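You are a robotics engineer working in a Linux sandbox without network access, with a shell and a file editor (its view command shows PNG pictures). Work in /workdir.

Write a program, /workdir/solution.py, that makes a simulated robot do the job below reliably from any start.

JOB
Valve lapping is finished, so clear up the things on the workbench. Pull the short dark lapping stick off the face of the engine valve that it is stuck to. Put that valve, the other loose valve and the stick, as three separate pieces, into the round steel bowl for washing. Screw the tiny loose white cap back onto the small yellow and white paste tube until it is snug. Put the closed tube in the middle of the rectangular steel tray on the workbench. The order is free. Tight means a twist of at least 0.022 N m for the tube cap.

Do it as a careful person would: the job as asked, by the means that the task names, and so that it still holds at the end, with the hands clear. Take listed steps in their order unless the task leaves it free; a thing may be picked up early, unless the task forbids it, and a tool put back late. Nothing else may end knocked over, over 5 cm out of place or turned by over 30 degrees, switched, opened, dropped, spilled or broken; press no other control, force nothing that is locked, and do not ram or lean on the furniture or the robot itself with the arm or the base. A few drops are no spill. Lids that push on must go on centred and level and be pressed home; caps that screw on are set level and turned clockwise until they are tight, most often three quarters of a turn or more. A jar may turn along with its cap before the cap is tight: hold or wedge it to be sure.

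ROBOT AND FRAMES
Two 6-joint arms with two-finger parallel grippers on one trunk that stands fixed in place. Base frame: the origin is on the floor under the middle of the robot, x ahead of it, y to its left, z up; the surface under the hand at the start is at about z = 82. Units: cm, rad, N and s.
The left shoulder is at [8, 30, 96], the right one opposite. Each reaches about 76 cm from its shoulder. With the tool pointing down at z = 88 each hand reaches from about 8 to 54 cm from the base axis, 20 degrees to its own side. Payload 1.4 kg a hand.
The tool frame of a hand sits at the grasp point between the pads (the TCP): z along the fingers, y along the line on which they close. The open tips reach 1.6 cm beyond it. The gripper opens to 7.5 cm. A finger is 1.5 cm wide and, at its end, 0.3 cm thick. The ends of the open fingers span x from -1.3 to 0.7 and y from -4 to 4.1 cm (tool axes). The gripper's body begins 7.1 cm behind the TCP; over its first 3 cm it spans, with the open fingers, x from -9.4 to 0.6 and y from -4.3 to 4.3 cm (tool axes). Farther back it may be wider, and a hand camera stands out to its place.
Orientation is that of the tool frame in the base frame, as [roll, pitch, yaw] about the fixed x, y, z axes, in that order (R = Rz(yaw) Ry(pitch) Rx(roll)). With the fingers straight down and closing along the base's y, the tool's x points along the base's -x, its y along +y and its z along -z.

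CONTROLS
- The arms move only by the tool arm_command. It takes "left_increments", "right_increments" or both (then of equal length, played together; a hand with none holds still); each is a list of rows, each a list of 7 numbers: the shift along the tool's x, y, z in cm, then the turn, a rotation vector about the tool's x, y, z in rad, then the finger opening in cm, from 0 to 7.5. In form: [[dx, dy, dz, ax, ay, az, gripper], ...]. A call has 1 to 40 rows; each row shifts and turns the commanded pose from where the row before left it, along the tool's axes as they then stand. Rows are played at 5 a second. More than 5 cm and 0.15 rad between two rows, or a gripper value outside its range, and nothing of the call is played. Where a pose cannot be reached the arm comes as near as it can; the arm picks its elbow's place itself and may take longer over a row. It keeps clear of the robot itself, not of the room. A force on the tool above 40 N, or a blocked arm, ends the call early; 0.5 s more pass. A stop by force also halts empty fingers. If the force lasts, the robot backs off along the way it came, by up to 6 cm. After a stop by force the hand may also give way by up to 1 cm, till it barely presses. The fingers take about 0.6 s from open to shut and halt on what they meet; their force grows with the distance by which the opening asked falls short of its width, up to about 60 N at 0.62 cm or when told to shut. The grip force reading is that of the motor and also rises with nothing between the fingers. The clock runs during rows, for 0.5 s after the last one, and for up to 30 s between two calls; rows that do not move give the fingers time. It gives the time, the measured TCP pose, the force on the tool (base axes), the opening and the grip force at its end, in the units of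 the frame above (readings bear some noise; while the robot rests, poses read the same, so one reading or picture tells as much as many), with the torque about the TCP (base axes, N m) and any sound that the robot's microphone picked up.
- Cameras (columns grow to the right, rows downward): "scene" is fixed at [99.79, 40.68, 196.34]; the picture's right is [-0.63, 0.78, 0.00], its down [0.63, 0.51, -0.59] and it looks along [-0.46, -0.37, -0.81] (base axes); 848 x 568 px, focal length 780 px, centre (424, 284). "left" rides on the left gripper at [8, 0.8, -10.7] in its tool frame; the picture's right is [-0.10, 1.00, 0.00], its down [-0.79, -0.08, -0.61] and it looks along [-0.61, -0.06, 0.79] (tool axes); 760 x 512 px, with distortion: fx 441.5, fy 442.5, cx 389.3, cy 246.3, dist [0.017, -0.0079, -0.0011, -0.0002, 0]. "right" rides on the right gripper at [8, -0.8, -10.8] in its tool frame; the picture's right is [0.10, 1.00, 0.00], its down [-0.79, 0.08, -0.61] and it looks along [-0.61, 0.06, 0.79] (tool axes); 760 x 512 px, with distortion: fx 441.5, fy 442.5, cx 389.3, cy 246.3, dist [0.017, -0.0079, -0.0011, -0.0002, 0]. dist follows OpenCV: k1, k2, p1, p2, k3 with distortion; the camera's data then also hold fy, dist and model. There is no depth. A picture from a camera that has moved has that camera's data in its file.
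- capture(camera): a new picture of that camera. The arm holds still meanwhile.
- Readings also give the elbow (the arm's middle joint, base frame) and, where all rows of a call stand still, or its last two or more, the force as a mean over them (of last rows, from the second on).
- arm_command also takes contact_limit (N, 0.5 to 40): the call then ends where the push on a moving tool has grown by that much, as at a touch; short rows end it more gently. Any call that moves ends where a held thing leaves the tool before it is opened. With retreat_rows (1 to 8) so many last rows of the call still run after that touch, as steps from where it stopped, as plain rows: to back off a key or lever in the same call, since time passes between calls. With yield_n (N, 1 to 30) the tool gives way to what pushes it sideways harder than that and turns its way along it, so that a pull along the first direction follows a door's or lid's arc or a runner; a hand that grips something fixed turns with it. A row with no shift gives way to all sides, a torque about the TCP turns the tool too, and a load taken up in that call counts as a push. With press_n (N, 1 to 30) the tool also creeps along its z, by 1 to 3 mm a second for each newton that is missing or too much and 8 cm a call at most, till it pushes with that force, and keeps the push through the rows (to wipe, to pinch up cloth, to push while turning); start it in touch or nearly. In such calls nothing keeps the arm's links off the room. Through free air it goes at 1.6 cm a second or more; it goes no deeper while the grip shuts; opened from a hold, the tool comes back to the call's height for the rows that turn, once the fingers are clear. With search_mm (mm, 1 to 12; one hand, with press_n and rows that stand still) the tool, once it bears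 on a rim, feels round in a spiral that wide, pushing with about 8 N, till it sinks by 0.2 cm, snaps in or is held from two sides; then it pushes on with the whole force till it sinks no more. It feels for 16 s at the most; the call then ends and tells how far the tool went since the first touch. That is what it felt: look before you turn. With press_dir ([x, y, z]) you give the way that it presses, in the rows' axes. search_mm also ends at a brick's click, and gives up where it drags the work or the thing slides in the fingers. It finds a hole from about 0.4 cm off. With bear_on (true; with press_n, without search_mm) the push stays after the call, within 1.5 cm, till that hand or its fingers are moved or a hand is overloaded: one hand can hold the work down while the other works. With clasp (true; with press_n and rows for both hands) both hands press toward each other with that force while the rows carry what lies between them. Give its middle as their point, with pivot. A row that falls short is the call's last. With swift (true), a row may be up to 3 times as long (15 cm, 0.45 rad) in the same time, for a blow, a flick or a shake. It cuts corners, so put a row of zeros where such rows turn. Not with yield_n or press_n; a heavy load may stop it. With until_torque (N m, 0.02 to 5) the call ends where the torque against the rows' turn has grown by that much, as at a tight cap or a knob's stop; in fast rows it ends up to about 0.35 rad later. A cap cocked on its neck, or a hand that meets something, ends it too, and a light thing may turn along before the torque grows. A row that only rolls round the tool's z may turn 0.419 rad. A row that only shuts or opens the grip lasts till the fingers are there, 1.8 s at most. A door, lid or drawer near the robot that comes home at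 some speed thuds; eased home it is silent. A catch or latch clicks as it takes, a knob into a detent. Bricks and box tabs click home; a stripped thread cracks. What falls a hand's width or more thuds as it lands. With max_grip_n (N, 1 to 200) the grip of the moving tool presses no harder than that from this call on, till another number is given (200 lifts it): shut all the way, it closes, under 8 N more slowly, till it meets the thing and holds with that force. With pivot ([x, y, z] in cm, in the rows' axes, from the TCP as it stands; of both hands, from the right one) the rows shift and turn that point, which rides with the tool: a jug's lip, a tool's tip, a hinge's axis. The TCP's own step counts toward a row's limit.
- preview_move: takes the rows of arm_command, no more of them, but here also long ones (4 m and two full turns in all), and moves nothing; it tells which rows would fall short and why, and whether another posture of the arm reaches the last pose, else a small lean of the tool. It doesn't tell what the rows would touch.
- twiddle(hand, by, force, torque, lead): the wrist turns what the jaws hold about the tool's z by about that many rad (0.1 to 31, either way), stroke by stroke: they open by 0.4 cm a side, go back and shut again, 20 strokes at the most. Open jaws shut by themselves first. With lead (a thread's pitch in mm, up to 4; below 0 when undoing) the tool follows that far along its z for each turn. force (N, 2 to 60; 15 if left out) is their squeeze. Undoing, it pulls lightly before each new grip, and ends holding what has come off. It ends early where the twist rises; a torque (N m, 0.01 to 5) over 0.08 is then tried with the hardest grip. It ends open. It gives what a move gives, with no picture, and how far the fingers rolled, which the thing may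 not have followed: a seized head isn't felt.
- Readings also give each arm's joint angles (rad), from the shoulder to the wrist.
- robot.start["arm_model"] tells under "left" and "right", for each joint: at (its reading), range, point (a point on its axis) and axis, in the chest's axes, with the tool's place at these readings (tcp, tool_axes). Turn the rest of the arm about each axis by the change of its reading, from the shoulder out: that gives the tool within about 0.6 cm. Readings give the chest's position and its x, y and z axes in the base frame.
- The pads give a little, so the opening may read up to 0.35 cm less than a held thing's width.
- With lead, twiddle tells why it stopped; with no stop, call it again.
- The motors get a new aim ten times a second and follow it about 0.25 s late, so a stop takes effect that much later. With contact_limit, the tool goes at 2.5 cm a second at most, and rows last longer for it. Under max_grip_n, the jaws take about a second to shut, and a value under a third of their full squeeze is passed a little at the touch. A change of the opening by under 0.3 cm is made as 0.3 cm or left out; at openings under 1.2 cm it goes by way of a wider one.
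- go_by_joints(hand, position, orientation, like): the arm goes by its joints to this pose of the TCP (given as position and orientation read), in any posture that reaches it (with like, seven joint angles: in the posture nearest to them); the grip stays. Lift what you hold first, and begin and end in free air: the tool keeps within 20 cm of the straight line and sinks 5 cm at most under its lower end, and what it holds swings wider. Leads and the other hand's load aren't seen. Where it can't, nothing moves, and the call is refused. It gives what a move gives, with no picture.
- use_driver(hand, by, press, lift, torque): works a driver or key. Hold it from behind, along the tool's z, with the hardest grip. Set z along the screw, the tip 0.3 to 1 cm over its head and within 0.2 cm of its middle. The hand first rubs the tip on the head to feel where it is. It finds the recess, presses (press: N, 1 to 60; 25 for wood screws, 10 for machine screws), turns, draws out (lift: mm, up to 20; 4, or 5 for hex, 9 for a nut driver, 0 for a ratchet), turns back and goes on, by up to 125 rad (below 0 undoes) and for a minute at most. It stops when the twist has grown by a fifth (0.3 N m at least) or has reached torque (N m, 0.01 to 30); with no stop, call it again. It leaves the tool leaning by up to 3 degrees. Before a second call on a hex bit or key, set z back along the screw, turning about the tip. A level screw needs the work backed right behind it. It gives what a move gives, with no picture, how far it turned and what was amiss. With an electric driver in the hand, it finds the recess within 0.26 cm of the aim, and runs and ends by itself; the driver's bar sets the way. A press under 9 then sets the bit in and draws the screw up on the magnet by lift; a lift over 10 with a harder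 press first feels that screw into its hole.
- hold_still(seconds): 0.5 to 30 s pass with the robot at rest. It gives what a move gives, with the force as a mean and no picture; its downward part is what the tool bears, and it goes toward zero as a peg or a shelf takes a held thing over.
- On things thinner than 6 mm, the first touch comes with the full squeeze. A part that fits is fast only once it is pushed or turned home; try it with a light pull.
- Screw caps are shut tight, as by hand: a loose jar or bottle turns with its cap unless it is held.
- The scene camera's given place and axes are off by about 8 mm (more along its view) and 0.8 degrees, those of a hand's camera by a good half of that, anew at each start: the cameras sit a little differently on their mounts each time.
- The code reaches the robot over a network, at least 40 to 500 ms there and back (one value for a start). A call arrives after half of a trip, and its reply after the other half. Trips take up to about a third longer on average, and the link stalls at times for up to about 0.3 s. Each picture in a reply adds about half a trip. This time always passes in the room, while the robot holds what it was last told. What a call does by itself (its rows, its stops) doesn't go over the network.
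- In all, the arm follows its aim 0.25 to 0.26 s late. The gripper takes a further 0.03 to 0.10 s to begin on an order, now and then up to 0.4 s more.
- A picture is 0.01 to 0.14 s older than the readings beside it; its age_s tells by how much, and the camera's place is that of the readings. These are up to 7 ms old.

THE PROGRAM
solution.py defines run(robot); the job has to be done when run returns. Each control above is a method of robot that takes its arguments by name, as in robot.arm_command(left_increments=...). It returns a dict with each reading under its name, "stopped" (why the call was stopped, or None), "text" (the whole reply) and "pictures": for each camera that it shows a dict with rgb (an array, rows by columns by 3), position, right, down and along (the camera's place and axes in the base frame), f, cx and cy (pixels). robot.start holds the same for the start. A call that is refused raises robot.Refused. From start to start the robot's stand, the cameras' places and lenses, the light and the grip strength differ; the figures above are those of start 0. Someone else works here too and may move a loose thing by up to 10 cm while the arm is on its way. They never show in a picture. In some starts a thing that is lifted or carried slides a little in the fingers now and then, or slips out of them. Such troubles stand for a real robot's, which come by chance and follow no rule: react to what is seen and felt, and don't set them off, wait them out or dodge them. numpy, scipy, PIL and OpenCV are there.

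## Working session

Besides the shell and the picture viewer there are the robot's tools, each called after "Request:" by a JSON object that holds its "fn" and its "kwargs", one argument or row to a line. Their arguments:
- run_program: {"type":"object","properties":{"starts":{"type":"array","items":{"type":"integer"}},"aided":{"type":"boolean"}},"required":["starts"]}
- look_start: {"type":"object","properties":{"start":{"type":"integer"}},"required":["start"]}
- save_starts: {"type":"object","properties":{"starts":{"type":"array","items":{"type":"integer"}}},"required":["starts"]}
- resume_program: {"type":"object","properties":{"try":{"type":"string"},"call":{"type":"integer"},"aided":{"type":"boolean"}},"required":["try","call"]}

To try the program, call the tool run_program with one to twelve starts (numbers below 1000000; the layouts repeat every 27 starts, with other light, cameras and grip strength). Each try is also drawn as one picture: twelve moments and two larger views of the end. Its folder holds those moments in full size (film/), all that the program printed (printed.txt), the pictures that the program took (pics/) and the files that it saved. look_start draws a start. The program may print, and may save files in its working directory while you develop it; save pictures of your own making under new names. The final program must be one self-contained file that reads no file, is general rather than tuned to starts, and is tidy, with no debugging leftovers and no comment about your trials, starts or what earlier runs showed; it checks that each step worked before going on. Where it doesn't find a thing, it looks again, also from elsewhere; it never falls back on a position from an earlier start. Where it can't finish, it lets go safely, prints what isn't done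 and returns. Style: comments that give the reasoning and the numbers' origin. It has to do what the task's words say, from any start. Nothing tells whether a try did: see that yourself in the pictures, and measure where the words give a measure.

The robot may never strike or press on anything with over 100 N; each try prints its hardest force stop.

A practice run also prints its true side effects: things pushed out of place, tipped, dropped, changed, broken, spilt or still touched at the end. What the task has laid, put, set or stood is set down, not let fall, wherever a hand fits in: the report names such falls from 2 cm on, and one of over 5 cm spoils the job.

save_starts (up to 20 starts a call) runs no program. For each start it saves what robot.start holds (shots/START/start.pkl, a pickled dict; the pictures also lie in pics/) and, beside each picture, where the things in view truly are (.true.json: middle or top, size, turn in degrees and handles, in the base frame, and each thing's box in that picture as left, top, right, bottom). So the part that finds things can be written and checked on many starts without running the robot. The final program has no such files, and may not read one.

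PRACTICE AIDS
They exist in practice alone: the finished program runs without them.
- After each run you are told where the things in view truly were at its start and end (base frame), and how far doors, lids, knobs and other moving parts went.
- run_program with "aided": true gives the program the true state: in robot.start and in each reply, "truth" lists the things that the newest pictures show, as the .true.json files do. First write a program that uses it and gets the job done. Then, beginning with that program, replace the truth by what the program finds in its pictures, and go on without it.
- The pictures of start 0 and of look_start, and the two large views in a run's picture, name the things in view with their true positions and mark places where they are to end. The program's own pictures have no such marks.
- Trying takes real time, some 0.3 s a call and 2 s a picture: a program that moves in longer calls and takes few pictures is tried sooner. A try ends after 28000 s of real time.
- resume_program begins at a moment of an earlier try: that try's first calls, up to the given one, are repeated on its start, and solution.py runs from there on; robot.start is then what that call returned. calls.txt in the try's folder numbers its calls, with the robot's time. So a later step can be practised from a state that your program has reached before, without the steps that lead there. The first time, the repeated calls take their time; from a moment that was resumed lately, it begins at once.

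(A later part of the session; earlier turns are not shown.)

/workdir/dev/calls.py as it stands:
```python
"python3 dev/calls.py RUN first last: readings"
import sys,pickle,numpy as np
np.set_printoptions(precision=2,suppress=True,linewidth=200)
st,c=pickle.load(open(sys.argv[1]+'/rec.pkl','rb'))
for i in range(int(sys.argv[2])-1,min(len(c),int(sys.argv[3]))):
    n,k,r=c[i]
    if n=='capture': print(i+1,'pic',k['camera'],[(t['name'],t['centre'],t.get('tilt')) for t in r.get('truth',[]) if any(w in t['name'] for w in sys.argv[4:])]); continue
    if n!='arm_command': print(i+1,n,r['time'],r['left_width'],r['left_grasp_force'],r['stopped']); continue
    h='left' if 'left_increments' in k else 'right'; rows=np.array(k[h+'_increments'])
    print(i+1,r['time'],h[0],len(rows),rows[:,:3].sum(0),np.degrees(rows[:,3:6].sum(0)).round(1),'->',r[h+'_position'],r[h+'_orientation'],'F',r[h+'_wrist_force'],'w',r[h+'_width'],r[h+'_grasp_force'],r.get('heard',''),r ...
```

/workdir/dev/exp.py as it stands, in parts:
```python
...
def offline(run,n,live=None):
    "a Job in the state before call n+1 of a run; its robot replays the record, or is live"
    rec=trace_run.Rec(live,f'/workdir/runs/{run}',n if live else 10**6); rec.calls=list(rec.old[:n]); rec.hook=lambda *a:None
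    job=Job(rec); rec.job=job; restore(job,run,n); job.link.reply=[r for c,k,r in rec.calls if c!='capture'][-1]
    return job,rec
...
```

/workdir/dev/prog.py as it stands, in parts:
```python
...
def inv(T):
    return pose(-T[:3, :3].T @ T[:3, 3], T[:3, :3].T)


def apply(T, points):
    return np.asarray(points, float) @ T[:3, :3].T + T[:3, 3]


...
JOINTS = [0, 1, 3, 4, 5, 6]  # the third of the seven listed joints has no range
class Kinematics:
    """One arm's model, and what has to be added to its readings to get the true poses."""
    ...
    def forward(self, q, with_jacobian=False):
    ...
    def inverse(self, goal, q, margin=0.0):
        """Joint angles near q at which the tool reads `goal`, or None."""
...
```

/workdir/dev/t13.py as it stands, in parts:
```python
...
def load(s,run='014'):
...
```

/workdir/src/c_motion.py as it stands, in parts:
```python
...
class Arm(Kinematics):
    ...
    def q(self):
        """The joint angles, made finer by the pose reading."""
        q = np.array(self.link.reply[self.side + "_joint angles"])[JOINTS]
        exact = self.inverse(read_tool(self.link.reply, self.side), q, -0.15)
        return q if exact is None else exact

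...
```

```bash
cd /workdir; grep -n -B14 -A8 "STOP" runs/022_start1/log.txt | cut -c1-220; python3 dev/calls.py runs/022_start1 104 115 cap
```

```text
82-101   224s set_down left T[61.29 18.12 84.67] x[-0.92 -0.02 -0.39] 8.35
83-102   227s    settle left [61.29 18.12 85.67] miss [0.11 0.   0.04] [ 0.3 -0.6  0.1] q [0.17 1.07 0.73 0.79 1.33 0.15] [1]
84-104   230s    fingers left w 1.57 [1]
85-106   232s seen_in bowl freed valve
86-106   232s look_at [62.63 19.89 82.  ] 28 -2
87-108   238s    search bowl [61.39 19.86  0.  ] 0.60 [0]
88-108   238s    on_floor stick [ 0.99 -0.03  1.23 -0.28] 0.54 [0]
89-108   238s    on_floor loose valve [0.33 2.35 1.14 3.  ] 0.59 [0]
90-108   238s    on_floor freed valve [ 0.61 -2.24  1.22 -0.14] 0.55 [0]
91-108   238s    (negative test)
92-108   238s    on_floor freed valve [0.18 1.5  1.22 3.  ] 0.20 [0]
93-108   238s close_tube 
94-108   238s take left cap
95-111   257s    search cap [43.63  1.17  0.  ] 0.93 [0]
96:113   260s    STOP stopped in row 2 (left hand): the force on the tool passed its limit at 40 N (the readings are from after the stop); the commanded pose is now the measured one
97-113   260s   SETBACK in take the left arm stopped (stopped in row 2 (left hand): the force on the tool passed its limit at 40 N (the readings are from after the stop); the commanded pose is now the measured one)
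98-113   260s recover 
99-113   260s close_tube 
100-113   260s take left cap
101-115   262s    search cap [43.69  2.08  0.  ] 0.82 [0]
102-115   262s   SETBACK in take the left arm cannot follow a path
103-115   262s recover 
104-115   262s   SETBACK in recover the left arm cannot follow a path
104 229.6 l 2 [0. 0. 0.] [0. 0. 0.] -> [63.37, 15.33, 86.21] [-2.798, 0.509, 3.141] F [-9.0, 1.3, 0.1] w 1.57 0.0  
105 230.6 l 2 [-1.04 -0.72 -1.73] [-0.6 -0.4  0.3] -> [63.03, 15.41, 87.21] [-2.81, 0.499, 3.14] F [-0.7, 0.8, -2.2] w 1.57 0.1  
106 232.3 l 5 [-4.07 -2.19 -6.37] [ 2.3 -7.5  1.5] -> [62.93, 15.48, 94.24] [-2.773, 0.607, -3.128] F [-4.4, 0.1, -3.4] w 1.57 0.1  
107 238.0 l 25 [ 1.32 -2.57 -4.21] [ -16.4   -2.1 -103. ] -> [60.13, 15.48, 98.03] [-2.771, -0.161, -1.431] F [-6.2, 1.3, -4.1] w 1.57 0.0  
108 pic left [('tube cap', [45.0, 0.0, 82.4], 0)]
109 256.1 l 40 [16.38 -0.47  6.13] [ -3.3   9.5 170.3] -> [43.67, -1.08, 89.95] [3.037, 0.188, 1.89] F [-3.6, 4.0, -1.4] w 3.17 0.1  
110 256.9 l 1 [-0.12 -0.14  0.05] [0.1 0.1 1.8] -> [43.61, -1.3, 90.04] [3.032, 0.186, 1.857] F [-6.0, 6.2, -1.4] w 3.17 0.0  
111 pic left [('tube cap', [45.0, 0.0, 82.4], 0)]
112 258.7 l 3 [-0.61 -0.13  3.69] [4.2 4.6 0.2] -> [46.22, -4.16, 86.77] [3.037, 0.204, 1.841] F [-9.6, 10.3, -3.3] w 3.17 0.0  
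113 260.4 l 2 [ 0.53  0.06 -0.05] [-0.3  1.3 -0.7] -> [48.36, -4.94, 86.9] [2.967, 0.25, 1.88] F [-28.8, 24.8, 3.7] w 3.23 3.3  stopped in row 2 (left hand): the force on the tool passed its limit at 40 N (the readings are from after the stop); the commanded pose is now the measured one
114 261.9 l 4 [ 3.37 -3.16 -5.13] [4.4 2.4 2.7] -> [46.55, -3.96, 85.03] [3.035, 0.167, 1.866] F [18.8, -15.4, 1.5] w 3.17 0.2  
115 pic left [('tube cap', [45.3, 0.2, 82.4], 0)]
```

```bash
cd /workdir; grep -n -B8 -A12 "STOP" runs/022_start8/log.txt | cut -c1-220; echo; grep -B7 -A7 -E "STOP|SETBACK" runs/022_start11/log.txt | cut -c1-220
```

```text
27- 43   118s    on_floor freed valve [ 1.53 -0.73  1.22  2.58] 0.25 [0]
28- 43   118s separate 
29- 43   118s take left stick with its valve
30- 45   130s    search stick with its valve [49.25 11.15 -0.41] 0.83 [0]
31- 46   132s    settle left [42.18 14.26 86.31] miss [-0.08  0.03 -0.05] [-0.2 -0.  -0. ] q [0.43 0.41 1.82 0.61 1.55 0.03] [1]
32- 49   136s    fingers left w 0.67 [1]
33- 49   136s    holds stick with its valve [-3.03  0.    1.8 ] [-0.97  0.    0.25] tip z 82.15
34- 50   137s present_valve 
35: 51   140s    STOP stopped in row 9 (left hand): the held thing left the tool; the commanded pose is now the measured one
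36- 51   140s   SETBACK in present_valve the left arm stopped (stopped in row 9 (left hand): the held thing left the tool; the commanded pose is now the measured one)
37- 51   140s recover 
38- 51   140s separate 
39- 51   140s take left stick with its valve
40- 53   143s    search stick with its valve [42.88 -7.53 -0.65] 0.78 [0]
41- 55   146s    search stick with its valve [42.85 -7.6  -0.65] 0.78 [0]
42- 56   149s    settle left [36.71 -2.91 86.31] miss [-0.12  0.11  0.07] [-0.1 -0.2 -0.1] q [0.85 0.6  1.5  0.72 1.61 0.2 ] [1]
43- 59   153s    fingers left w 0.67 [1]
44- 59   153s    holds stick with its valve [-2.94  0.    1.85] [-0.97  0.    0.25] tip z 82.21
45- 60   154s present_valve 
46- 62   159s    settle left [35.69  0.8  87.16] miss [ 0.1  -0.09  0.11] [-0.1 -0.6  0.1] q [ 0.52  0.34  2.24 -0.16  1.    0.87] [1]
47- 62   159s stem_grip 6

100   244s    on_floor loose valve [-0.18  1.66  1.14  2.86] 0.61 [0]
100   244s    on_floor freed valve [-0.57 -2.4   1.22 -0.28] 0.52 [0]
100   244s    (negative test)
100   244s    on_floor freed valve [-0.06  1.    1.22 -0.28] 0.18 [0]
100   244s close_tube 
100   244s take left cap
103   264s    search cap [44.1   0.67  0.  ] 0.80 [0]
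103   264s   SETBACK in take the left arm cannot follow a path
103   264s recover 
103   264s close_tube 
103   264s take left cap
105   272s    search cap [44.25  0.81  0.  ] 0.88 [0]
105   272s   SETBACK in take the left arm cannot follow a path
105   272s recover 
105   272s close_tube 
105   272s take left cap
107   279s    search cap [44.11  0.65  0.  ] 0.78 [0]
108   281s    settle left [44.11  0.65 86.18] miss [-0.07  0.03 -0.19] [ 0.   0.5 -0. ] q [ 0.75  1.05  0.7   1.32  1.54 -1.11] [1]
111   286s    fingers left w 1.40 [1]
111   286s    holds cap [-0.02  0.    1.92] [-0.    0.01 -1.  ] tip z 82.31
--
165   407s    move_cap -260>-260 h 1.20 at [ 1.12  0.09 -0.25] F [-0.36 -0.77  2.63] Tz -0.036 [1]
166   410s    move_cap -260>-175 h 1.20 at [ 1.24  0.09 -0.21] F [-0.66 -0.43  0.16] Tz 0.030 [1]
168   410s    measure tube in right [1.57 0.17 0.93] x[ 1.    0.02 -0.01] fit 0.65 | cap in right [1.02 0.14 1.  ] x[ 1.    0.01 -0.01] fit 0.84 | cap on tube [-0.55  0.01 -0.06] tilt 1.0 e [ 0.12  0.3  -0.19] [2]
169   416s    move_cap -175>-125 h 1.20 at [ 1.26  0.02 -0.07] F [-7.43 -3.79 -0.55] Tz 0.030 [1]
172   419s    settle left [33.98  3.82 96.34] miss [-0.07 -0.01  0.09] [-0.  -0.1 -0.1] q [0.63 0.25 1.62 0.85 1.36 0.52] [3]
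173   421s    fingers left w 1.43 [1]
173   421s    holds cap [-0.07  0.    1.83] [-0. -0. -1.] tip z 94.49
174   425s    STOP stopped in row 17 (left hand): the held thing left the tool; the commanded pose is now the measured one
174   425s   SETBACK in tighten_cap the left arm stopped (stopped in row 17 (left hand): the held thing left the tool; the commanded pose is now the measured one)
175   426s    fingers left w 2.81 [1]
176   428s recover 
176   428s close_tube 
176   428s take right tube
179   437s    settle right [34.64  1.72 94.35] miss [ 0.09 -0.01 -0.39] [-1.4 -0.7  0.3] q [0.42 0.84 1.41 1.22 0.41 1.18] [1]
180   440s tighten_cap 
181   442s    settle left [33.53  3.96 97.85] miss [ 0.03 -0.   -0.03] [ 0.1 -0.  -0.3] q [ 0.74  0.25  1.54  0.93  1.43 -0.2 ] [1]
--
195   465s    measure tube in right [1.6  0.16 0.92] x[1.   0.03 0.03] fit 0.63 | cap in right [1.02 0.16 1.04] x[1.   0.02 0.05] fit 0.80 | cap on tube [-0.58 -0.01 -0.14] tilt 0.9 e [ 0.13  0.37 -0.24] [2]
196   469s    fingers left w 2.81 [1]
197   471s stow right tube tray
197   471s take right tube
197   471s put_into right tray 0.00
200   480s    search tray [ 60.69 -21.15   1.59] 0.83 [0]
200   480s set_down right T[ 61.15 -22.47  84.73] x[ 0.38 -0.92  0.1 ] 6.40
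200   480s   SETBACK in set_down the right arm cannot follow a path
200   480s recover 
201   482s stow right tube tray
201   482s take right tube
201   482s put_into right tray 0.00
204   494s    search tray [ 60.66 -20.18   1.59] 0.68 [0]
204   494s set_down right T[ 61.13 -21.5   84.73] x[ 0.39 -0.91  0.1 ] 6.40
205   497s    settle right [ 61.13 -21.5   85.73] miss [-0.09  0.16 -0.13] [-0.4  0.1  0.2] q [ 0.25  1.13  0.63  1.21  1.67 -1.75] [1]
```

View /workdir/runs/022_start1/film.png

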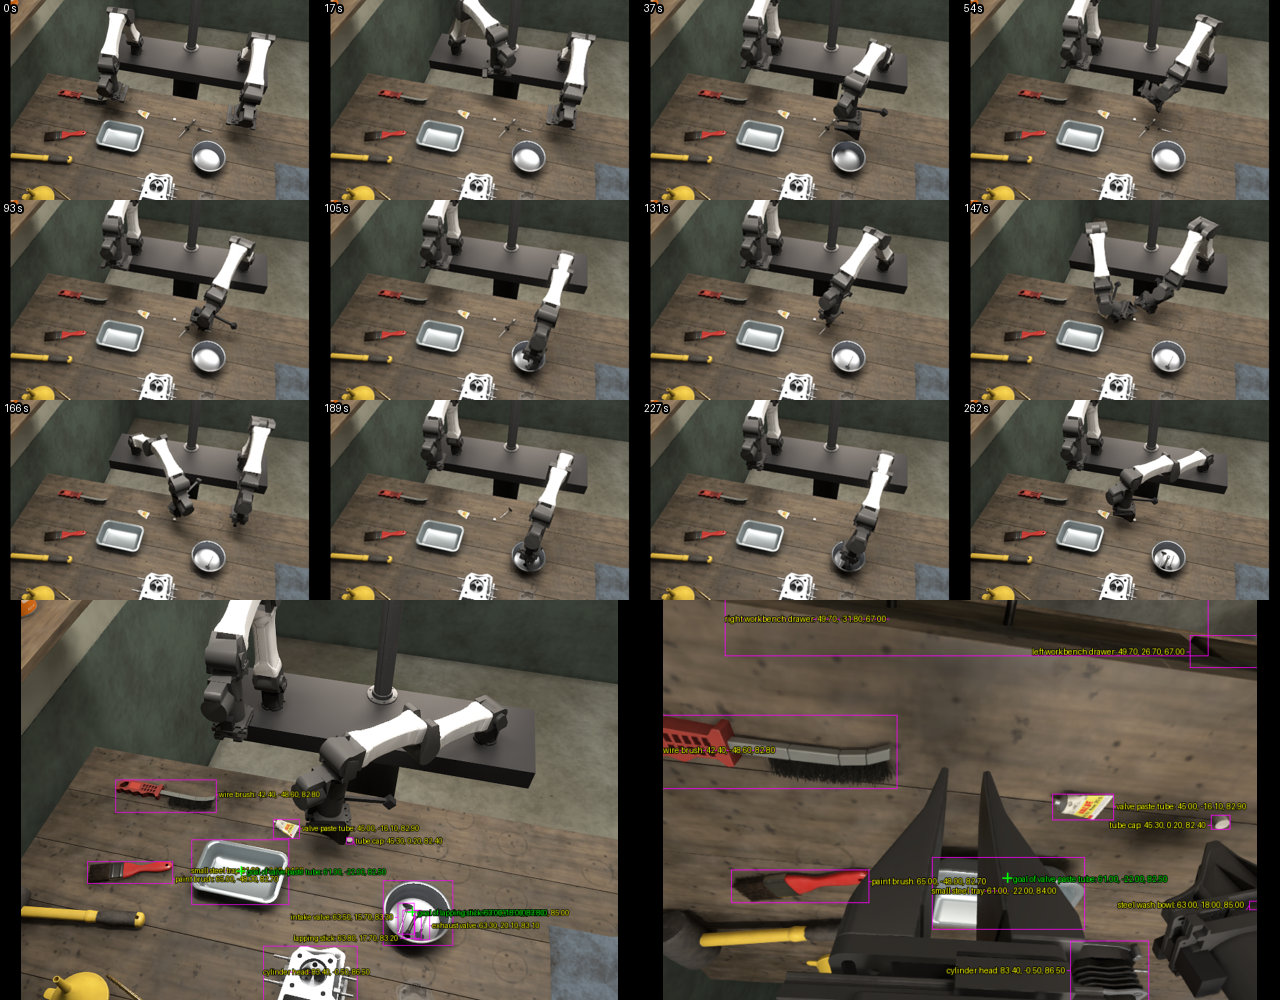

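```bash
cd /workdir; cat > dev/t37.py <<'E'
import sys,pickle; sys.path.insert(0,'/workdir/dev')
from exp import *
run,side,a,b=sys.argv[1],sys.argv[2],int(sys.argv[3]),int(sys.argv[4])
S=pickle.load(open(f'runs/{run}/states.pkl','rb'))
for n in range(a,b+1):
    job,rec=offline(run,n); arm=getattr(job,side); c,k,r=rec.old[n-1]
    if c!='arm_command' or side+'_increments' not in k: continue
    qc=arm.inverse(arm.commanded,arm.q,-.3)
    print(n,'q',np.array(r[side+'_joint angles']),'cmd',arm.commanded[:3,3],qc,'read',r[side+'_position'],'sag',arm.sag*1e3,[k for k in r if 'reach' in k])
print(arm.low,arm.high,arm.errors)
print(r['text'])
E
python3 dev/t37.py 022_start1 left 105 114
```

```text
105 q [0.17 1.07 0.   0.72 0.81 1.32 0.15] cmd [63.28 15.43 87.56] [0.17 1.09 0.66 0.85 1.33 0.15] read [63.03, 15.41, 87.21] sag [ -0.78   3.01 -13.64  13.81  -1.25   0.29] []
106 q [0.17 0.91 0.   0.79 0.8  1.31 0.15] cmd [63.21 15.56 95.44] [0.16 0.89 0.77 0.79 1.3  0.15] read [62.93, 15.48, 94.24] sag [ -0.78   3.01 -13.64  13.81  -1.25   0.29] []
107 q [0.18 0.77 0.   0.87 1.11 1.54 1.93] cmd [60.27 15.38 98.82] [0.18 0.76 0.85 1.11 1.55 1.93] read [60.13, 15.48, 98.03] sag [ -0.78   3.01 -13.64  13.81  -1.25   0.29] []
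109 q [ 0.73  0.87  0.    0.89  1.17  1.57 -0.51] cmd [43.63 -1.21 89.68] [ 0.74  0.88  0.88  1.17  1.57 -0.52] read [43.67, -1.08, 89.95] sag [ -0.78   3.01 -13.64  13.81  -1.25   0.29] []
110 q [ 0.74  0.87  0.    0.88  1.17  1.57 -0.54] cmd [43.54 -1.38 89.63] [ 0.74  0.88  0.88  1.17  1.57 -0.54] read [43.61, -1.3, 90.04] sag [ -0.78   3.01 -13.64  13.81  -1.25   0.29] []
112 q [ 0.74  1.15  0.    0.49  1.27  1.55 -0.55] cmd [44.01 -2.44 86.08] [ 0.75  1.17  0.47  1.4   1.55 -0.55] read [46.22, -4.16, 86.77] sag [ -0.6    6.09 -15.38  30.    -0.01   1.29] []
113 q [ 0.74  1.25  0.    0.3   1.29  1.6  -0.51] cmd [48.36 -4.94 86.9 ] [ 0.74  1.24  0.32  1.28  1.6  -0.51] read [48.36, -4.94, 86.9] sag [ -0.6    6.09 -15.38  30.    -0.01   1.29] []
114 q [ 0.74  1.35  0.    0.15  1.44  1.58 -0.53] cmd [43.39 -1.89 90.63] None read [46.55, -3.96, 85.03] sag [ -0.6    6.09 -15.38  30.    -0.01   1.29] []
[-2.58 -1.54  0.03 -1.54  0.03 -2.06] [3.02 2.06 3.05 1.54 3.11 2.06] [-0.03  0.02 -0.    0.12  0.01 -0.01  0.15  0.01 -0.23 -0.   -0.01  0.    0.02 -0.12 -0.17 -0.01 -0.   -0.  ]
time: 261.9
left_position: [46.55, -3.96, 85.03]
left_orientation: [3.035, 0.167, 1.866]
left_wrist_force: [18.8, -15.4, 1.5]
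left_ft_torque: [-0.53, -0.6, 0.01]
left_width: 3.17
left_grasp_force: 0.2
left_joint angles: [0.74, 1.351, 0.0, 0.155, 1.436, 1.576, -0.527]
left_elbow: [26.49, 11.29, 101.81]
right_position: [30.93, -30.04, 98.29]
right_orientation: [-3.138, 0.096, -3.142]
right_wrist_force: [0.1, 0.3, -0.8]
right_ft_torque: [0.03, -0.01, 0.01]
right_width: 1.54
right_grasp_force: 0.0
right_joint angles: [0.0, -0.007, 0.0, 1.808, 1.244, 1.574, 0.0]
right_elbow: [7.8, -29.98, 122.4]
left joints allow a turn about the tool's z of: [1.396, -2.618]
chest position: [0.01, -0.0, 96.01]
chest axes: [[1.0, 0.0, 0.0], [0.0, 1.0, 0.0], [0.0, 0.0, 1.0]]
stops so far: 1, the hardest at 40 N
```

```bash
cd /workdir; python3 - <<'E'
import pickle,numpy as np
np.set_printoptions(precision=3,suppress=True,linewidth=200)
st,c=pickle.load(open('runs/022_start1/rec.pkl','rb'))
for n in (110,112,113):
    _,k,r=c[n-1]; print(n,np.array(k['left_increments'])); print('\n'.join(l for l in r['text'].splitlines() if not l.startswith(('right','chest'))))
print(np.array(c[113][1]['left_increments']))
import glob,collections
K=collections.Counter()
for f in glob.glob('runs/02[12]*/rec.pkl'):
    st,c=pickle.load(open(f,'rb'))
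    for n,k,r in c: K.update(r.keys())
print(K)
E
sed -n 110,125p runs/022_start1/calls.txt | cut -c1-300
```

```text
110 [[-0.123 -0.142  0.053  0.002  0.001  0.032  3.2  ]]
time: 256.9
left_position: [43.61, -1.3, 90.04]
left_orientation: [3.032, 0.186, 1.857]
left_wrist_force: [-6.0, 6.2, -1.4]
left_ft_torque: [-0.07, -0.03, 0.05]
left_width: 3.17
left_grasp_force: 0.0
left_joint angles: [0.738, 0.874, 0.0, 0.883, 1.169, 1.569, -0.536]
left_elbow: [22.39, 15.0, 112.88]
left joints allow a turn about the tool's z of: [1.396, -2.618]
112 [[-0.151 -0.119  1.084  0.032  0.027 -0.003  3.2  ]
 [-0.237 -0.045  1.305  0.021  0.026  0.004  3.2  ]
 [-0.219  0.037  1.296  0.021  0.026  0.003  3.2  ]]
time: 258.7
left_position: [46.22, -4.16, 86.77]
left_orientation: [3.037, 0.204, 1.841]
left_wrist_force: [-9.6, 10.3, -3.3]
left_ft_torque: [-0.6, -0.63, 0.04]
left_width: 3.17
left_grasp_force: 0.0
left_joint angles: [0.742, 1.15, 0.0, 0.49, 1.272, 1.553, -0.545]
left_elbow: [25.19, 12.41, 106.8]
left joints allow a turn about the tool's z of: [1.396, -0.175]
113 [[-0.596  0.715 -0.051 -0.029 -0.027 -0.01   3.2  ]
 [ 1.124 -0.658  0.004  0.025  0.05  -0.002  3.2  ]]
time: 260.4
left_position: [48.36, -4.94, 86.9]
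left_orientation: [2.967, 0.25, 1.88]
left_wrist_force: [-28.8, 24.8, 3.7]
left_ft_torque: [-1.79, -1.58, -0.22]
left_width: 3.23
left_grasp_force: 3.3
left_joint angles: [0.738, 1.246, 0.0, 0.304, 1.29, 1.6, -0.506]
left_elbow: [26.01, 11.81, 104.4]
left joints allow a turn about the tool's z of: [1.571, 0.0]
stops so far: 1, the hardest at 40 N
stopped in row 2 (left hand): the force on the tool passed its limit at 40 N (the readings are from after the stop); the commanded pose is now the measured one
[[ 0.387 -0.613 -1.451  0.023  0.011  0.013  3.2  ]
 [ 1.006 -0.935 -1.72   0.024  0.014  0.015  3.2  ]
 [ 1.305 -1.07  -1.405  0.021  0.012  0.013  3.2  ]
 [ 0.672 -0.541 -0.554  0.009  0.005  0.005  3.2  ]]
Counter({'stopped': 2445, 'text': 2445, 'truth': 2445, 'pictures': 2445, 'time': 1795, 'left_position': 1795, 'left_orientation': 1795, 'left_wrist_force': 1795, 'left_ft_torque': 1795, 'left_width': 1795, 'left_grasp_force': 1795, 'left_joint angles': 1795, 'left_elbow': 1795, 'right_position': 1795, 'right_orientation': 1795, 'right_wrist_force': 1795, 'right_ft_torque': 1795, 'right_width': 1795, 'right_grasp_force': 1795, 'right_joint angles': 1795, 'right_elbow': 1795, 'chest position': 1795, 'chest axes': 1795, "left joints allow a turn about the tool's z of": 1264, 'taken': 650, "right joints allow a turn about the tool's z of": 531, 'left_mean force': 250, 'right_mean force': 250, 'heard': 12, 'stops so far': 2, 'stopped in row 9 (left hand)': 1, 'stopped in row 2 (left hand)': 1, 'stopped in row 17 (left hand)': 1})
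110 256.9 s arm_command
111 257.1 s capture
112 258.7 s arm_command
113 260.4 s arm_command
114 261.9 s arm_command
115 262.1 s capture
```

```bash
cd /workdir; cat > dev/t38.py <<'E'
import sys,pickle,glob; sys.path.insert(0,'/workdir/dev')
from exp import *
np.set_printoptions(precision=2,suppress=True,linewidth=200)
for f in sorted(glob.glob(sys.argv[1])):
    st,c=pickle.load(open(f+'/rec.pkl','rb')); S=pickle.load(open(f+'/states.pkl','rb'))
    K={s:Kinematics(st,s) for s in('left','right')}; top=[]
    for i,(n,k,r) in enumerate(c):
        if n!='arm_command': continue
        s='left' if 'left_increments' in k else 'right'; q=np.array(r[s+'_joint angles'])[JOINTS]
        cmd=S[i+1]['arms'][s=='right']['commanded']; qc=K[s].inverse(cmd,q,-.3); top.append((q[3],q[2],q[5]))
        if qc is None or np.abs(qc-q).max()>0.06 or np.linalg.norm(r[s+'_wrist_force'])>17: print(f[5:],i+1,s,'q',q,'d',None if qc is None else qc-q,r[s+'_wrist_force'],r[s+'_ft_torque'])
    top=np.array(top); print(f,'max q4',top[top[:,0].argmax()],'min elbow',top[top[:,1].argmin()],'err',S[len(c)]['arms'][0]['errors'][:6],S[len(c)]['arms'][1]['errors'][:6])
k=K['left']; print(k.points,k.at); 
for e in np.arange(0,1,.1): print(round(e,1),np.linalg.norm((k.forward(np.array([0,1,e,1,1.57,0]))[:3,3]*0+apply(k.forward(np.array([0,1,e,0,1.57,0]))@inv(k.forward(np.array([0,1,k.at[2],0,1.57,0]))),apply(k.forward(np.array([0,1,k.at[2],0,1.57,0]))@inv(k.forward(np.r_[k.at[:3],0,1.57,0])),k.points[3]))-k.points[1])).round(2),end='; ')
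E
python3 dev/t38.py 'runs/02[12]*'
```

```text
runs/021_start0 max q4 [1.49 0.67 0.74] min elbow [ 1.48  0.58 -1.78] err [-0.02  0.01  0.    0.05  0.02  0.01] [ 0.05  0.02 -0.01 -0.04  0.08  0.04]
runs/021_start2 max q4 [1.48 0.65 1.31] min elbow [ 0.98  0.59 -0.16] err [-0.    0.    0.    0.03  0.04  0.02] [ 0.01  0.02  0.   -0.   -0.02 -0.02]
runs/021_start3 max q4 [1.47 1.35 0.02] min elbow [ 1.44  0.57 -1.81] err [ 0.01  0.02 -0.   -0.02  0.01 -0.03] [-0.    0.02  0.   -0.02  0.    0.08]
runs/021_start6 max q4 [1.45 0.67 0.7 ] min elbow [1.27 0.56 1.73] err [-0.    0.02  0.01 -0.02 -0.02 -0.01] [-0.    0.02 -0.   -0.01  0.    0.01]
022_start1 112 left q [ 0.74  1.15  0.49  1.27  1.55 -0.55] d [ 0.    0.02 -0.02  0.13 -0.   -0.  ] [-9.6, 10.3, -3.3] [-0.6, -0.63, 0.04]
022_start1 113 left q [ 0.74  1.25  0.3   1.29  1.6  -0.51] d [-0.   -0.01  0.02 -0.01 -0.   -0.  ] [-28.8, 24.8, 3.7] [-1.79, -1.58, -0.22]
022_start1 114 left q [ 0.74  1.35  0.15  1.44  1.58 -0.53] d None [18.8, -15.4, 1.5] [-0.53, -0.6, 0.01]
runs/022_start1 max q4 [1.44 0.71 1.34] min elbow [ 1.44  0.15 -0.53] err [-0.03  0.02 -0.    0.12  0.01 -0.01] [ 0.03  0.02  0.    0.01 -0.01 -0.04]
runs/022_start10 max q4 [1.45 0.94 0.02] min elbow [1.19 0.68 0.06] err [-0.03  0.01  0.    0.07 -0.01 -0.02] [ 0.04  0.02 -0.   -0.02  0.03 -0.02]
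runs/022_start11 max q4 [1.44 0.69 1.28] min elbow [0.98 0.57 0.  ] err [-0.01  0.03  0.01  0.06  0.01 -0.  ] [ 0.01  0.01 -0.    0.01 -0.01  0.02]
022_start4 108 left q [ 0.63  1.08  0.68  1.44  1.57 -0.85] d [ 0.    0.03 -0.06  0.04  0.    0.  ] [-0.7, 0.8, -0.7] [0.06, -0.05, 0.0]
runs/022_start4 max q4 [ 1.49  0.59 -0.85] min elbow [ 0.94  0.59 -0.13] err [ 0.02  0.02 -0.02 -0.05 -0.01  0.03] [-0.02  0.01  0.01 -0.01  0.02  0.06]
runs/022_start5 max q4 [1.44 0.77 1.01] min elbow [1.39 0.69 1.7 ] err [-0.01  0.01  0.    0.02 -0.01  0.03] [ 0.01  0.01  0.   -0.01  0.01  0.04]
runs/022_start7 max q4 [1.43 0.73 0.87] min elbow [ 1.05  0.57 -0.07] err [ 0.02  0.02 -0.   -0.04  0.02  0.03] [-0.01  0.02  0.01 -0.    0.02  0.08]
runs/022_start8 max q4 [1.48 0.92 0.77] min elbow [1.17 0.6  0.03] err [-0.02  0.02 -0.   -0.04  0.01 -0.03] [ 0.02  0.02 -0.01 -0.09 -0.02 -0.01]
022_start9 79 left q [0.13 1.04 0.76 0.85 1.59 0.01] d [ 0.    0.03 -0.03  0.02 -0.01 -0.  ] [-16.9, 2.3, -1.4] [0.07, -0.1, 0.02]
runs/022_start9 max q4 [ 1.49  0.5  -0.27] min elbow [ 1.49  0.5  -0.27] err [-0.02  0.02 -0.   -0.01 -0.02 -0.  ] [ 0.01  0.01 -0.   -0.05 -0.01  0.02]
[[  6.01  29.99  91.91]
 [  8.01  29.98  96.  ]
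 [ 19.84  29.92 119.6 ]
 [ 44.06  29.81 112.56]
 [ 48.02  29.8  105.16]
 [ 44.08  29.84 101.63]] [ 0.    0.46  1.63  1.05  1.58 -0.01]
0.0 51.25; 0.1 51.49; 0.2 51.61; 0.3 51.6; 0.4 51.46; 0.5 51.19; 0.6 50.79; 0.7 50.27; 0.8 49.62; 0.9 48.84; 
```

```bash
cd /workdir; cp solution.py dev/solution_022.py; cat > solution.py <<'E'
import sys; sys.path.insert(0,'/workdir/dev')
import numpy as np, cv2
def run(robot):
    def go(rows):
        r=robot.arm_command(left_increments=rows)
        print(r['time'],r['left_joint angles'],r['left_position'],r['left_wrist_force'],r['left_ft_torque'],r['left_grasp_force'],r['stopped'],[k for k in r if 'reach' in k or 'allow' in k][:2],r["left joints allow a turn about the tool's z of"])
    for row in [[-0.151,-0.119,1.084,0.032,0.027,-0.003,3.2],[-0.237,-0.045,1.305,0.021,0.026,0.004,3.2],[-0.219,0.037,1.296,0.021,0.026,0.003,3.2]]:
        go([row])
    go([[0,0,0,0,0,0,3.2]]*5)
    p=robot.capture(camera='scene')['pictures']['scene']['rgb']; cv2.imwrite('s.png',cv2.resize(p[100:400,300:700,::-1],None,fx=3,fy=3))
E
```

```text
(no output)
```

Request:
{"fn": "resume_program", "kwargs": {
  "try": "022_start1",
  "call": 111,
  "aided": true
}}

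```text
start 1: the program ran to its end; ended at 262 s after 5 calls; force stops 1, the hardest at 40 N; side effects: none; picture: runs/023_start1/film.png
truly, at the start (base frame, cm): intake valve middle [51.9, 5.4, 83.5], turned -90.0 degrees; steel wash bowl middle [63.0, 18.0, 85.0], turned -90.0 degrees; exhaust valve middle [47.9, 15.2, 82.6], turned 148.0 degrees; lapping stick middle [45.9, 8.2, 82.9], turned -90.0 degrees; valve paste tube middle [45.0, -16.1, 82.9], turned 90.0 degrees; small steel tray middle [61.0, -22.0, 84.0], turned -90.0 degrees; wire brush middle [42.4, -48.6, 82.8], turned -90.0 degrees; tube cap middle [45.0, 0.0, 82.4], turned -90.0 degrees; paint brush middle [65.0, -48.0, 82.7], turned -70.0 degrees; cotton rag middle [67.8, 57.6, 82.1], its own corners [[57.0, 68.3, 82.2], [57.1, 46.7, 82.2], [78.9, 46.8, 82.1], [78.5, 68.8, 82.2]], 98% lying open
truly, at the end (base frame, cm): intake valve middle [63.5, 15.7, 83.3], turned -90.0 degrees; steel wash bowl middle [63.0, 18.0, 85.0], turned -90.0 degrees; exhaust valve middle [63.3, 20.1, 83.1], turned 112.0 degrees; lapping stick middle [63.8, 17.7, 83.2], turned -96.0 degrees; valve paste tube middle [45.0, -16.1, 82.9], turned 90.0 degrees; small steel tray middle [61.0, -22.0, 84.0], turned -90.0 degrees; tube cap middle [45.0, 0.0, 82.4], turned -90.0 degrees; wire brush middle [42.4, -48.6, 82.8], turned -90.0 degrees; left workbench drawer middle [49.7, 26.7, 67.0], slid to 0.0 (shut 0.0, open 32.0); right workbench drawer middle [49.7, -31.8, 67.0], slid to 0.0 (shut 0.0, open 32.0); cylinder head middle [83.4, -0.5, 86.5], turned 180.0 degrees; paint brush middle [65.0, -48.0, 82.7], turned -70.0 degrees
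truly, parts that move: left workbench drawer slides from 0 (shut) to 320 (open) mm: 0 at the start, 0 to 0 on the way, 0 at the end; right workbench drawer slides from 0 (shut) to 320 (open) mm: 0 at the start, 0 to 0 on the way, 0 at the end
258.0 [0.738, 0.955, 0.0, 0.778, 1.232, 1.56, -0.538] [43.81, -1.55, 88.89] [-8.2, 8.4, -2.7] [0.02, -0.04, 0.05] 0.0 None ["left joints allow a turn about the tool's z of"] [1.396, -2.618]
258.8 [0.742, 1.025, 0.0, 0.691, 1.276, 1.56, -0.536] [43.92, -1.91, 87.79] [-3.5, 3.6, -1.3] [-0.04, -0.05, -0.01] 0.2 None ["left joints allow a turn about the tool's z of"] [1.396, -2.618]
259.7 [0.742, 1.147, 0.0, 0.499, 1.246, 1.55, -0.546] [46.58, -4.51, 86.76] [-12.5, 10.7, -4.7] [-0.66, -0.72, 0.04] 0.1 None ["left joints allow a turn about the tool's z of"] [1.396, -0.175]
261.6 [0.74, 1.166, 0.0, 0.539, 1.178, 1.564, -0.545] [47.26, -4.71, 84.88] [7.3, -6.5, -0.1] [-0.01, -0.05, 0.05] 0.0 stopped in row 5 (left hand): the force on the tool passed its limit at 40 N (the readings are from after the stop); the commanded pose is now the measured one ["left joints allow a turn about the tool's z of"] [1.396, -1.047]
```

View /workdir/runs/023_start1/s.png

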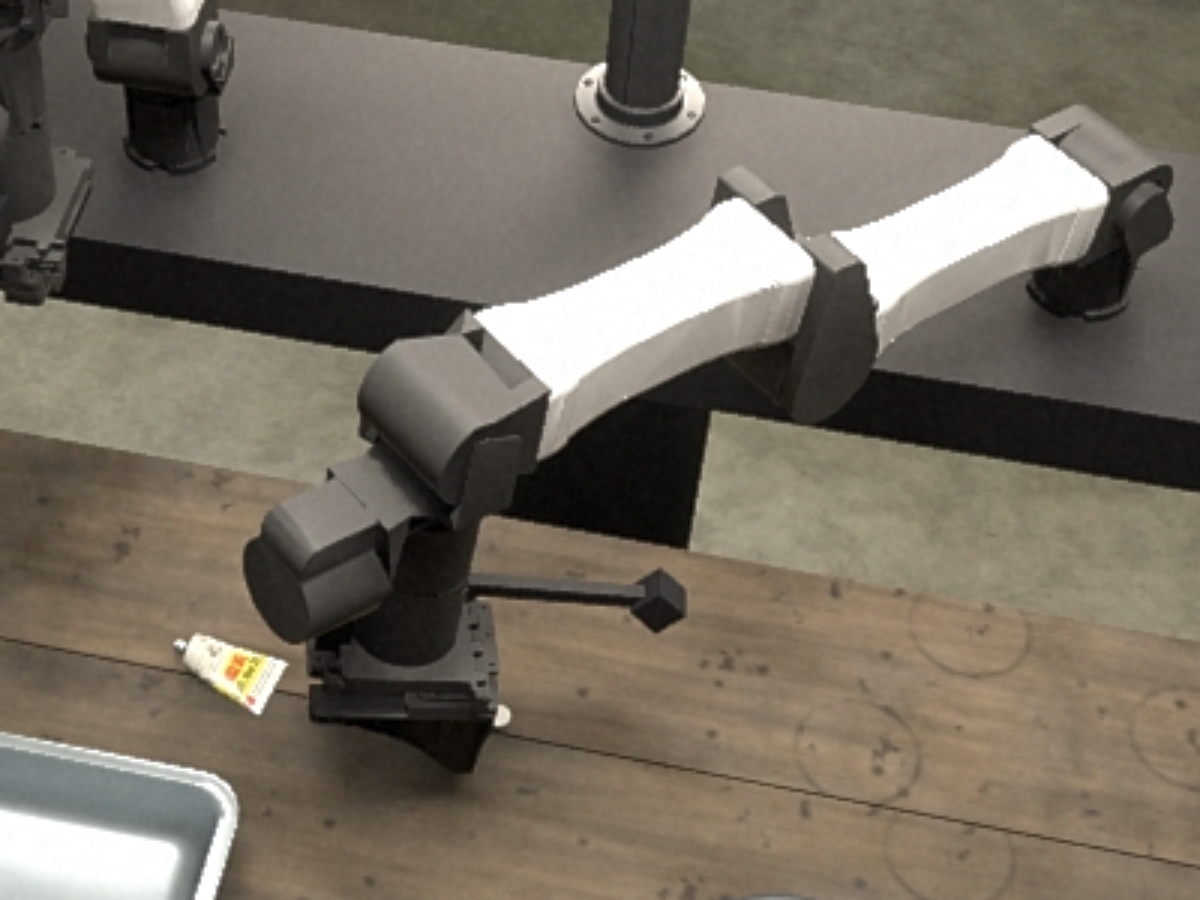

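```bash
cd /workdir; for s in 1 4 5 7 8 9 10 11; do echo "== $s"; grep -E "on_floor|negative" runs/022_start$s/log.txt | awk '/negative/{printf "NEG:";next}{printf "%s=%s ", $4, $(NF-1)} END{print ""}'; grep -E "search" runs/022_start$s/log.txt | awk '{printf "%s=%s ", $4, $(NF-1)} END{print ""}'; grep -E "calibrate_arms" runs/022_start$s/log.txt; grep -E -A3 -B2 "heard" runs/022_start$s/log.txt | cut -c1-200; done
```

```text
== 1
loose=0.61 NEG:freed=0.19 stick=0.56 loose=0.59 NEG:freed=0.20 stick=0.54 loose=0.59 freed=0.55 NEG:freed=0.20 
bowl=0.82 tray=0.87 tube=0.83 stick=0.62 loose=0.74 cap=0.93 loose=0.92 bowl=0.67 bowl=0.70 stick=0.84 bowl=0.46 bowl=0.71 bowl=0.66 bowl=0.66 freed=0.83 bowl=0.57 bowl=0.60 cap=0.93 cap=0.82 
 26    58s    calibrate_arms  -> 2279 (0 calls 6.0s)
 58   143s stem_grip 
 66   152s    settle right [41.4  -0.09 86.51] miss [-0.12 -0.01 -0.03] [-0.1  0.2 -0.1] q [0.38 0.7  1.64 0.38 0.79 0.63] [8]
 67   153s    ! heard pop
 67   153s    fingers right w 0.34 [1]
 67   153s    holds freed valve [2.28 0.   0.22] [-1.  0. -0.] tip z 85.07
 67   153s draw_apart 
== 4
loose=0.50 NEG:freed=0.20 stick=0.56 loose=0.49 NEG:freed=0.24 stick=0.50 loose=0.52 freed=0.44 NEG:freed=0.18 tube=0.63 NEG:tube=0.27 
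bowl=0.85 tray=0.84 tube=0.84 stick=0.60 loose=0.80 cap=0.92 loose=0.82 bowl=0.68 bowl=0.76 stick=0.81 bowl=0.70 bowl=0.74 freed=0.62 freed=0.69 bowl=0.74 bowl=0.70 cap=0.88 tube=0.34 tube=0.35 tube=0.60 tube=0.83 tube=0.79 tube=0.82 tube=0.76 tray=0.61 tray=0.70 
 26    56s    calibrate_arms  -> 2212 (0 calls 6.4s)
 61   144s    holds freed valve [2.5  0.   0.29] [-1. -0.  0.] tip z 85.10
 61   144s draw_apart 
 62   146s    ! heard pop
 64   146s    measure stick in left [-2.82 -0.07  1.79] x[-0.96 -0.01  0.26] fit 0.63 | freed valve in right [ 2.47  0.04 -0.04] x[-1.    0.    0.03] fit 0.77 | cap on tube [ 3.34 -0.42 -0.18] tilt 4.
 65   150s lay_ready right left
 65   150s lay_on_bench right 3
== 5
loose=0.63 NEG:freed=0.23 stick=0.52 loose=0.59 NEG:freed=0.18 stick=0.51 loose=0.62 freed=0.48 NEG:freed=0.21 tube=0.61 NEG:tube=0.31 
bowl=0.90 tray=0.88 tube=0.88 stick=0.67 loose=0.85 cap=0.92 loose=0.88 bowl=0.85 bowl=0.75 stick=0.81 bowl=0.85 bowl=0.79 freed=0.85 bowl=0.72 bowl=0.77 cap=0.88 tube=0.79 tray=0.85 tray=0.76 
 26    59s    calibrate_arms  -> 2047 (0 calls 6.2s)
 63   153s    holds freed valve [2.22 0.   0.22] [-1.  0. -0.] tip z 85.02
 63   153s draw_apart 
 64   155s    ! heard pop
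 66   155s    measure stick in left [-2.93 -0.05  1.91] x[-0.96 -0.01  0.27] fit 0.58 | freed valve in right [ 2.28 -0.04 -0.01] x[-1.    0.01  0.03] fit 0.85 | cap on tube [ 3.01 -0.23 -0.21] tilt 4.
 67   158s lay_ready right left
 67   158s lay_on_bench right 3
== 7
loose=0.57 NEG:freed=0.21 stick=0.54 loose=0.58 NEG:freed=0.21 stick=0.48 loose=0.58 freed=0.50 NEG:freed=0.21 tube=0.51 NEG:tube=0.26 
bowl=0.90 tray=0.91 tube=0.87 stick=0.67 loose=0.80 cap=0.94 loose=0.80 bowl=0.91 bowl=0.72 stick=0.81 bowl=0.79 bowl=0.77 freed=0.85 bowl=0.74 bowl=0.69 cap=0.93 tube=0.81 tray=0.61 tray=0.74 
 26    59s    calibrate_arms  -> 2323 (0 calls 6.5s)
 66   156s    holds freed valve [2.56 0.   0.26] [-1.   -0.01  0.  ] tip z 85.27
 66   156s draw_apart 
 67   158s    ! heard pop
 69   158s    measure stick in left [-2.64 -0.03  1.83] x[-0.96 -0.01  0.29] fit 0.64 | freed valve in right [2.52 0.04 0.2 ] x[-1.    0.01  0.06] fit 0.82 | cap on tube [ 2.96 -0.46 -0.  ] tilt 4.7 e
 70   161s lay_ready right left
 70   161s lay_on_bench right 3
== 8
loose=0.58 NEG:freed=0.25 stick=0.57 loose=0.58 NEG:freed=0.21 stick=0.52 loose=0.54 freed=0.53 NEG:freed=0.24 tube=0.65 NEG:tube=0.33 
bowl=0.93 tray=0.86 tube=0.86 stick=0.60 loose=0.80 cap=0.91 loose=0.85 bowl=0.87 bowl=0.78 stick=0.83 stick=0.78 stick=0.78 bowl=0.72 bowl=0.77 freed=0.64 bowl=0.73 bowl=0.79 cap=0.92 tube=0.77 tray=0.87 tray=0.67 
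 26    60s    calibrate_arms  -> 2585 (0 calls 5.8s)
 73   173s    holds freed valve [2.3  0.   0.21] [-1.   -0.01 -0.  ] tip z 85.37
 73   173s draw_apart 
 74   176s    ! heard pop
 76   176s    measure stick in left [-2.9  -0.08  1.89] x[-0.96 -0.02  0.27] fit 0.59 | freed valve in right [2.05 0.09 0.12] x[-0.99 -0.    0.12] fit 0.63 | cap on tube [3.83 0.27 0.12] tilt 7.5 e [-
 77   179s lay_ready right left
 77   179s lay_on_bench right 3
== 9
loose=0.52 NEG:freed=0.24 stick=0.55 loose=0.59 NEG:freed=0.21 stick=0.52 loose=0.56 freed=0.48 NEG:freed=0.22 tube=0.54 NEG:tube=0.30 
bowl=0.90 tray=0.95 tube=0.85 stick=0.60 loose=0.80 cap=0.91 loose=0.81 bowl=0.65 bowl=0.70 stick=0.83 bowl=0.82 bowl=0.63 freed=0.65 bowl=0.73 bowl=0.72 cap=0.87 tube=0.82 tray=0.84 tray=0.63 
 26    56s    calibrate_arms  -> 2426 (0 calls 6.2s)
 59   140s stem_grip 
 62   144s    settle right [41.42 -0.1  86.56] miss [-0.02 -0.01 -0.01] [ 0.  0. -0.] q [0.41 0.69 1.65 0.42 0.81 0.58] [3]
 63   145s    ! heard pop
 63   145s    fingers right w 0.38 [1]
 63   145s    holds freed valve [2.42 0.   0.21] [-1. -0.  0.] tip z 85.11
 63   145s draw_apart 
== 10
loose=0.58 NEG:freed=0.23 stick=0.50 loose=0.57 NEG:freed=0.20 stick=0.51 loose=0.56 freed=0.52 NEG:freed=0.21 tube=0.62 NEG:tube=0.31 
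bowl=0.84 tray=0.87 tube=0.89 stick=0.71 loose=0.81 cap=0.93 loose=0.91 bowl=0.74 bowl=0.74 stick=0.81 bowl=0.86 bowl=0.72 freed=0.51 freed=0.88 freed=0.48 freed=0.87 freed=0.64 bowl=0.87 bowl=0.67 cap=0.85 tube=0.83 tray=0.76 tray=0.84 tray=0.83 tray=0.76 
 26    63s    calibrate_arms  -> 2068 (0 calls 6.5s)
 66   163s    holds freed valve [2.43 0.   0.17] [-1.   -0.01  0.  ] tip z 85.07
 66   163s draw_apart 
 67   165s    ! heard pop
 69   165s    measure stick in left [-2.84 -0.08  1.75] x[-0.97 -0.02  0.25] fit 0.65 | freed valve in right [ 2.52  0.09 -0.32] x[-1.    0.    0.04] fit 0.84 | cap on tube [ 3.5  -0.08 -0.16] tilt 3.
 70   169s lay_ready right left
 70   169s lay_on_bench right 3
== 11
loose=0.61 NEG:freed=0.19 stick=0.58 loose=0.60 NEG:freed=0.19 stick=0.51 loose=0.61 freed=0.52 NEG:freed=0.18 tube=0.62 NEG:tube=0.30 
bowl=0.83 tray=0.87 tube=0.83 stick=0.63 loose=0.75 cap=0.86 loose=0.87 bowl=0.79 bowl=0.58 stick=0.84 bowl=0.82 bowl=0.69 freed=0.85 bowl=0.72 bowl=0.66 cap=0.80 cap=0.88 cap=0.78 tube=0.80 tray=0.83 tray=0.68 tray=0.77 
 26    62s    calibrate_arms  -> 2447 (0 calls 5.9s)
 61   157s    holds freed valve [2.46 0.   0.16] [-1. -0. -0.] tip z 85.00
 61   157s draw_apart 
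 62   159s    ! heard pop
 64   159s    measure stick in left [-2.71  0.03  1.66] x[-0.96 -0.    0.29] fit 0.61 | freed valve in right [ 2.43 -0.02 -0.09] x[-1.    0.01  0.05] fit 0.71 | cap on tube [ 2.53 -0.82 -0.14] tilt 5.
 65   163s lay_ready right left
 65   163s lay_on_bench right 3
```

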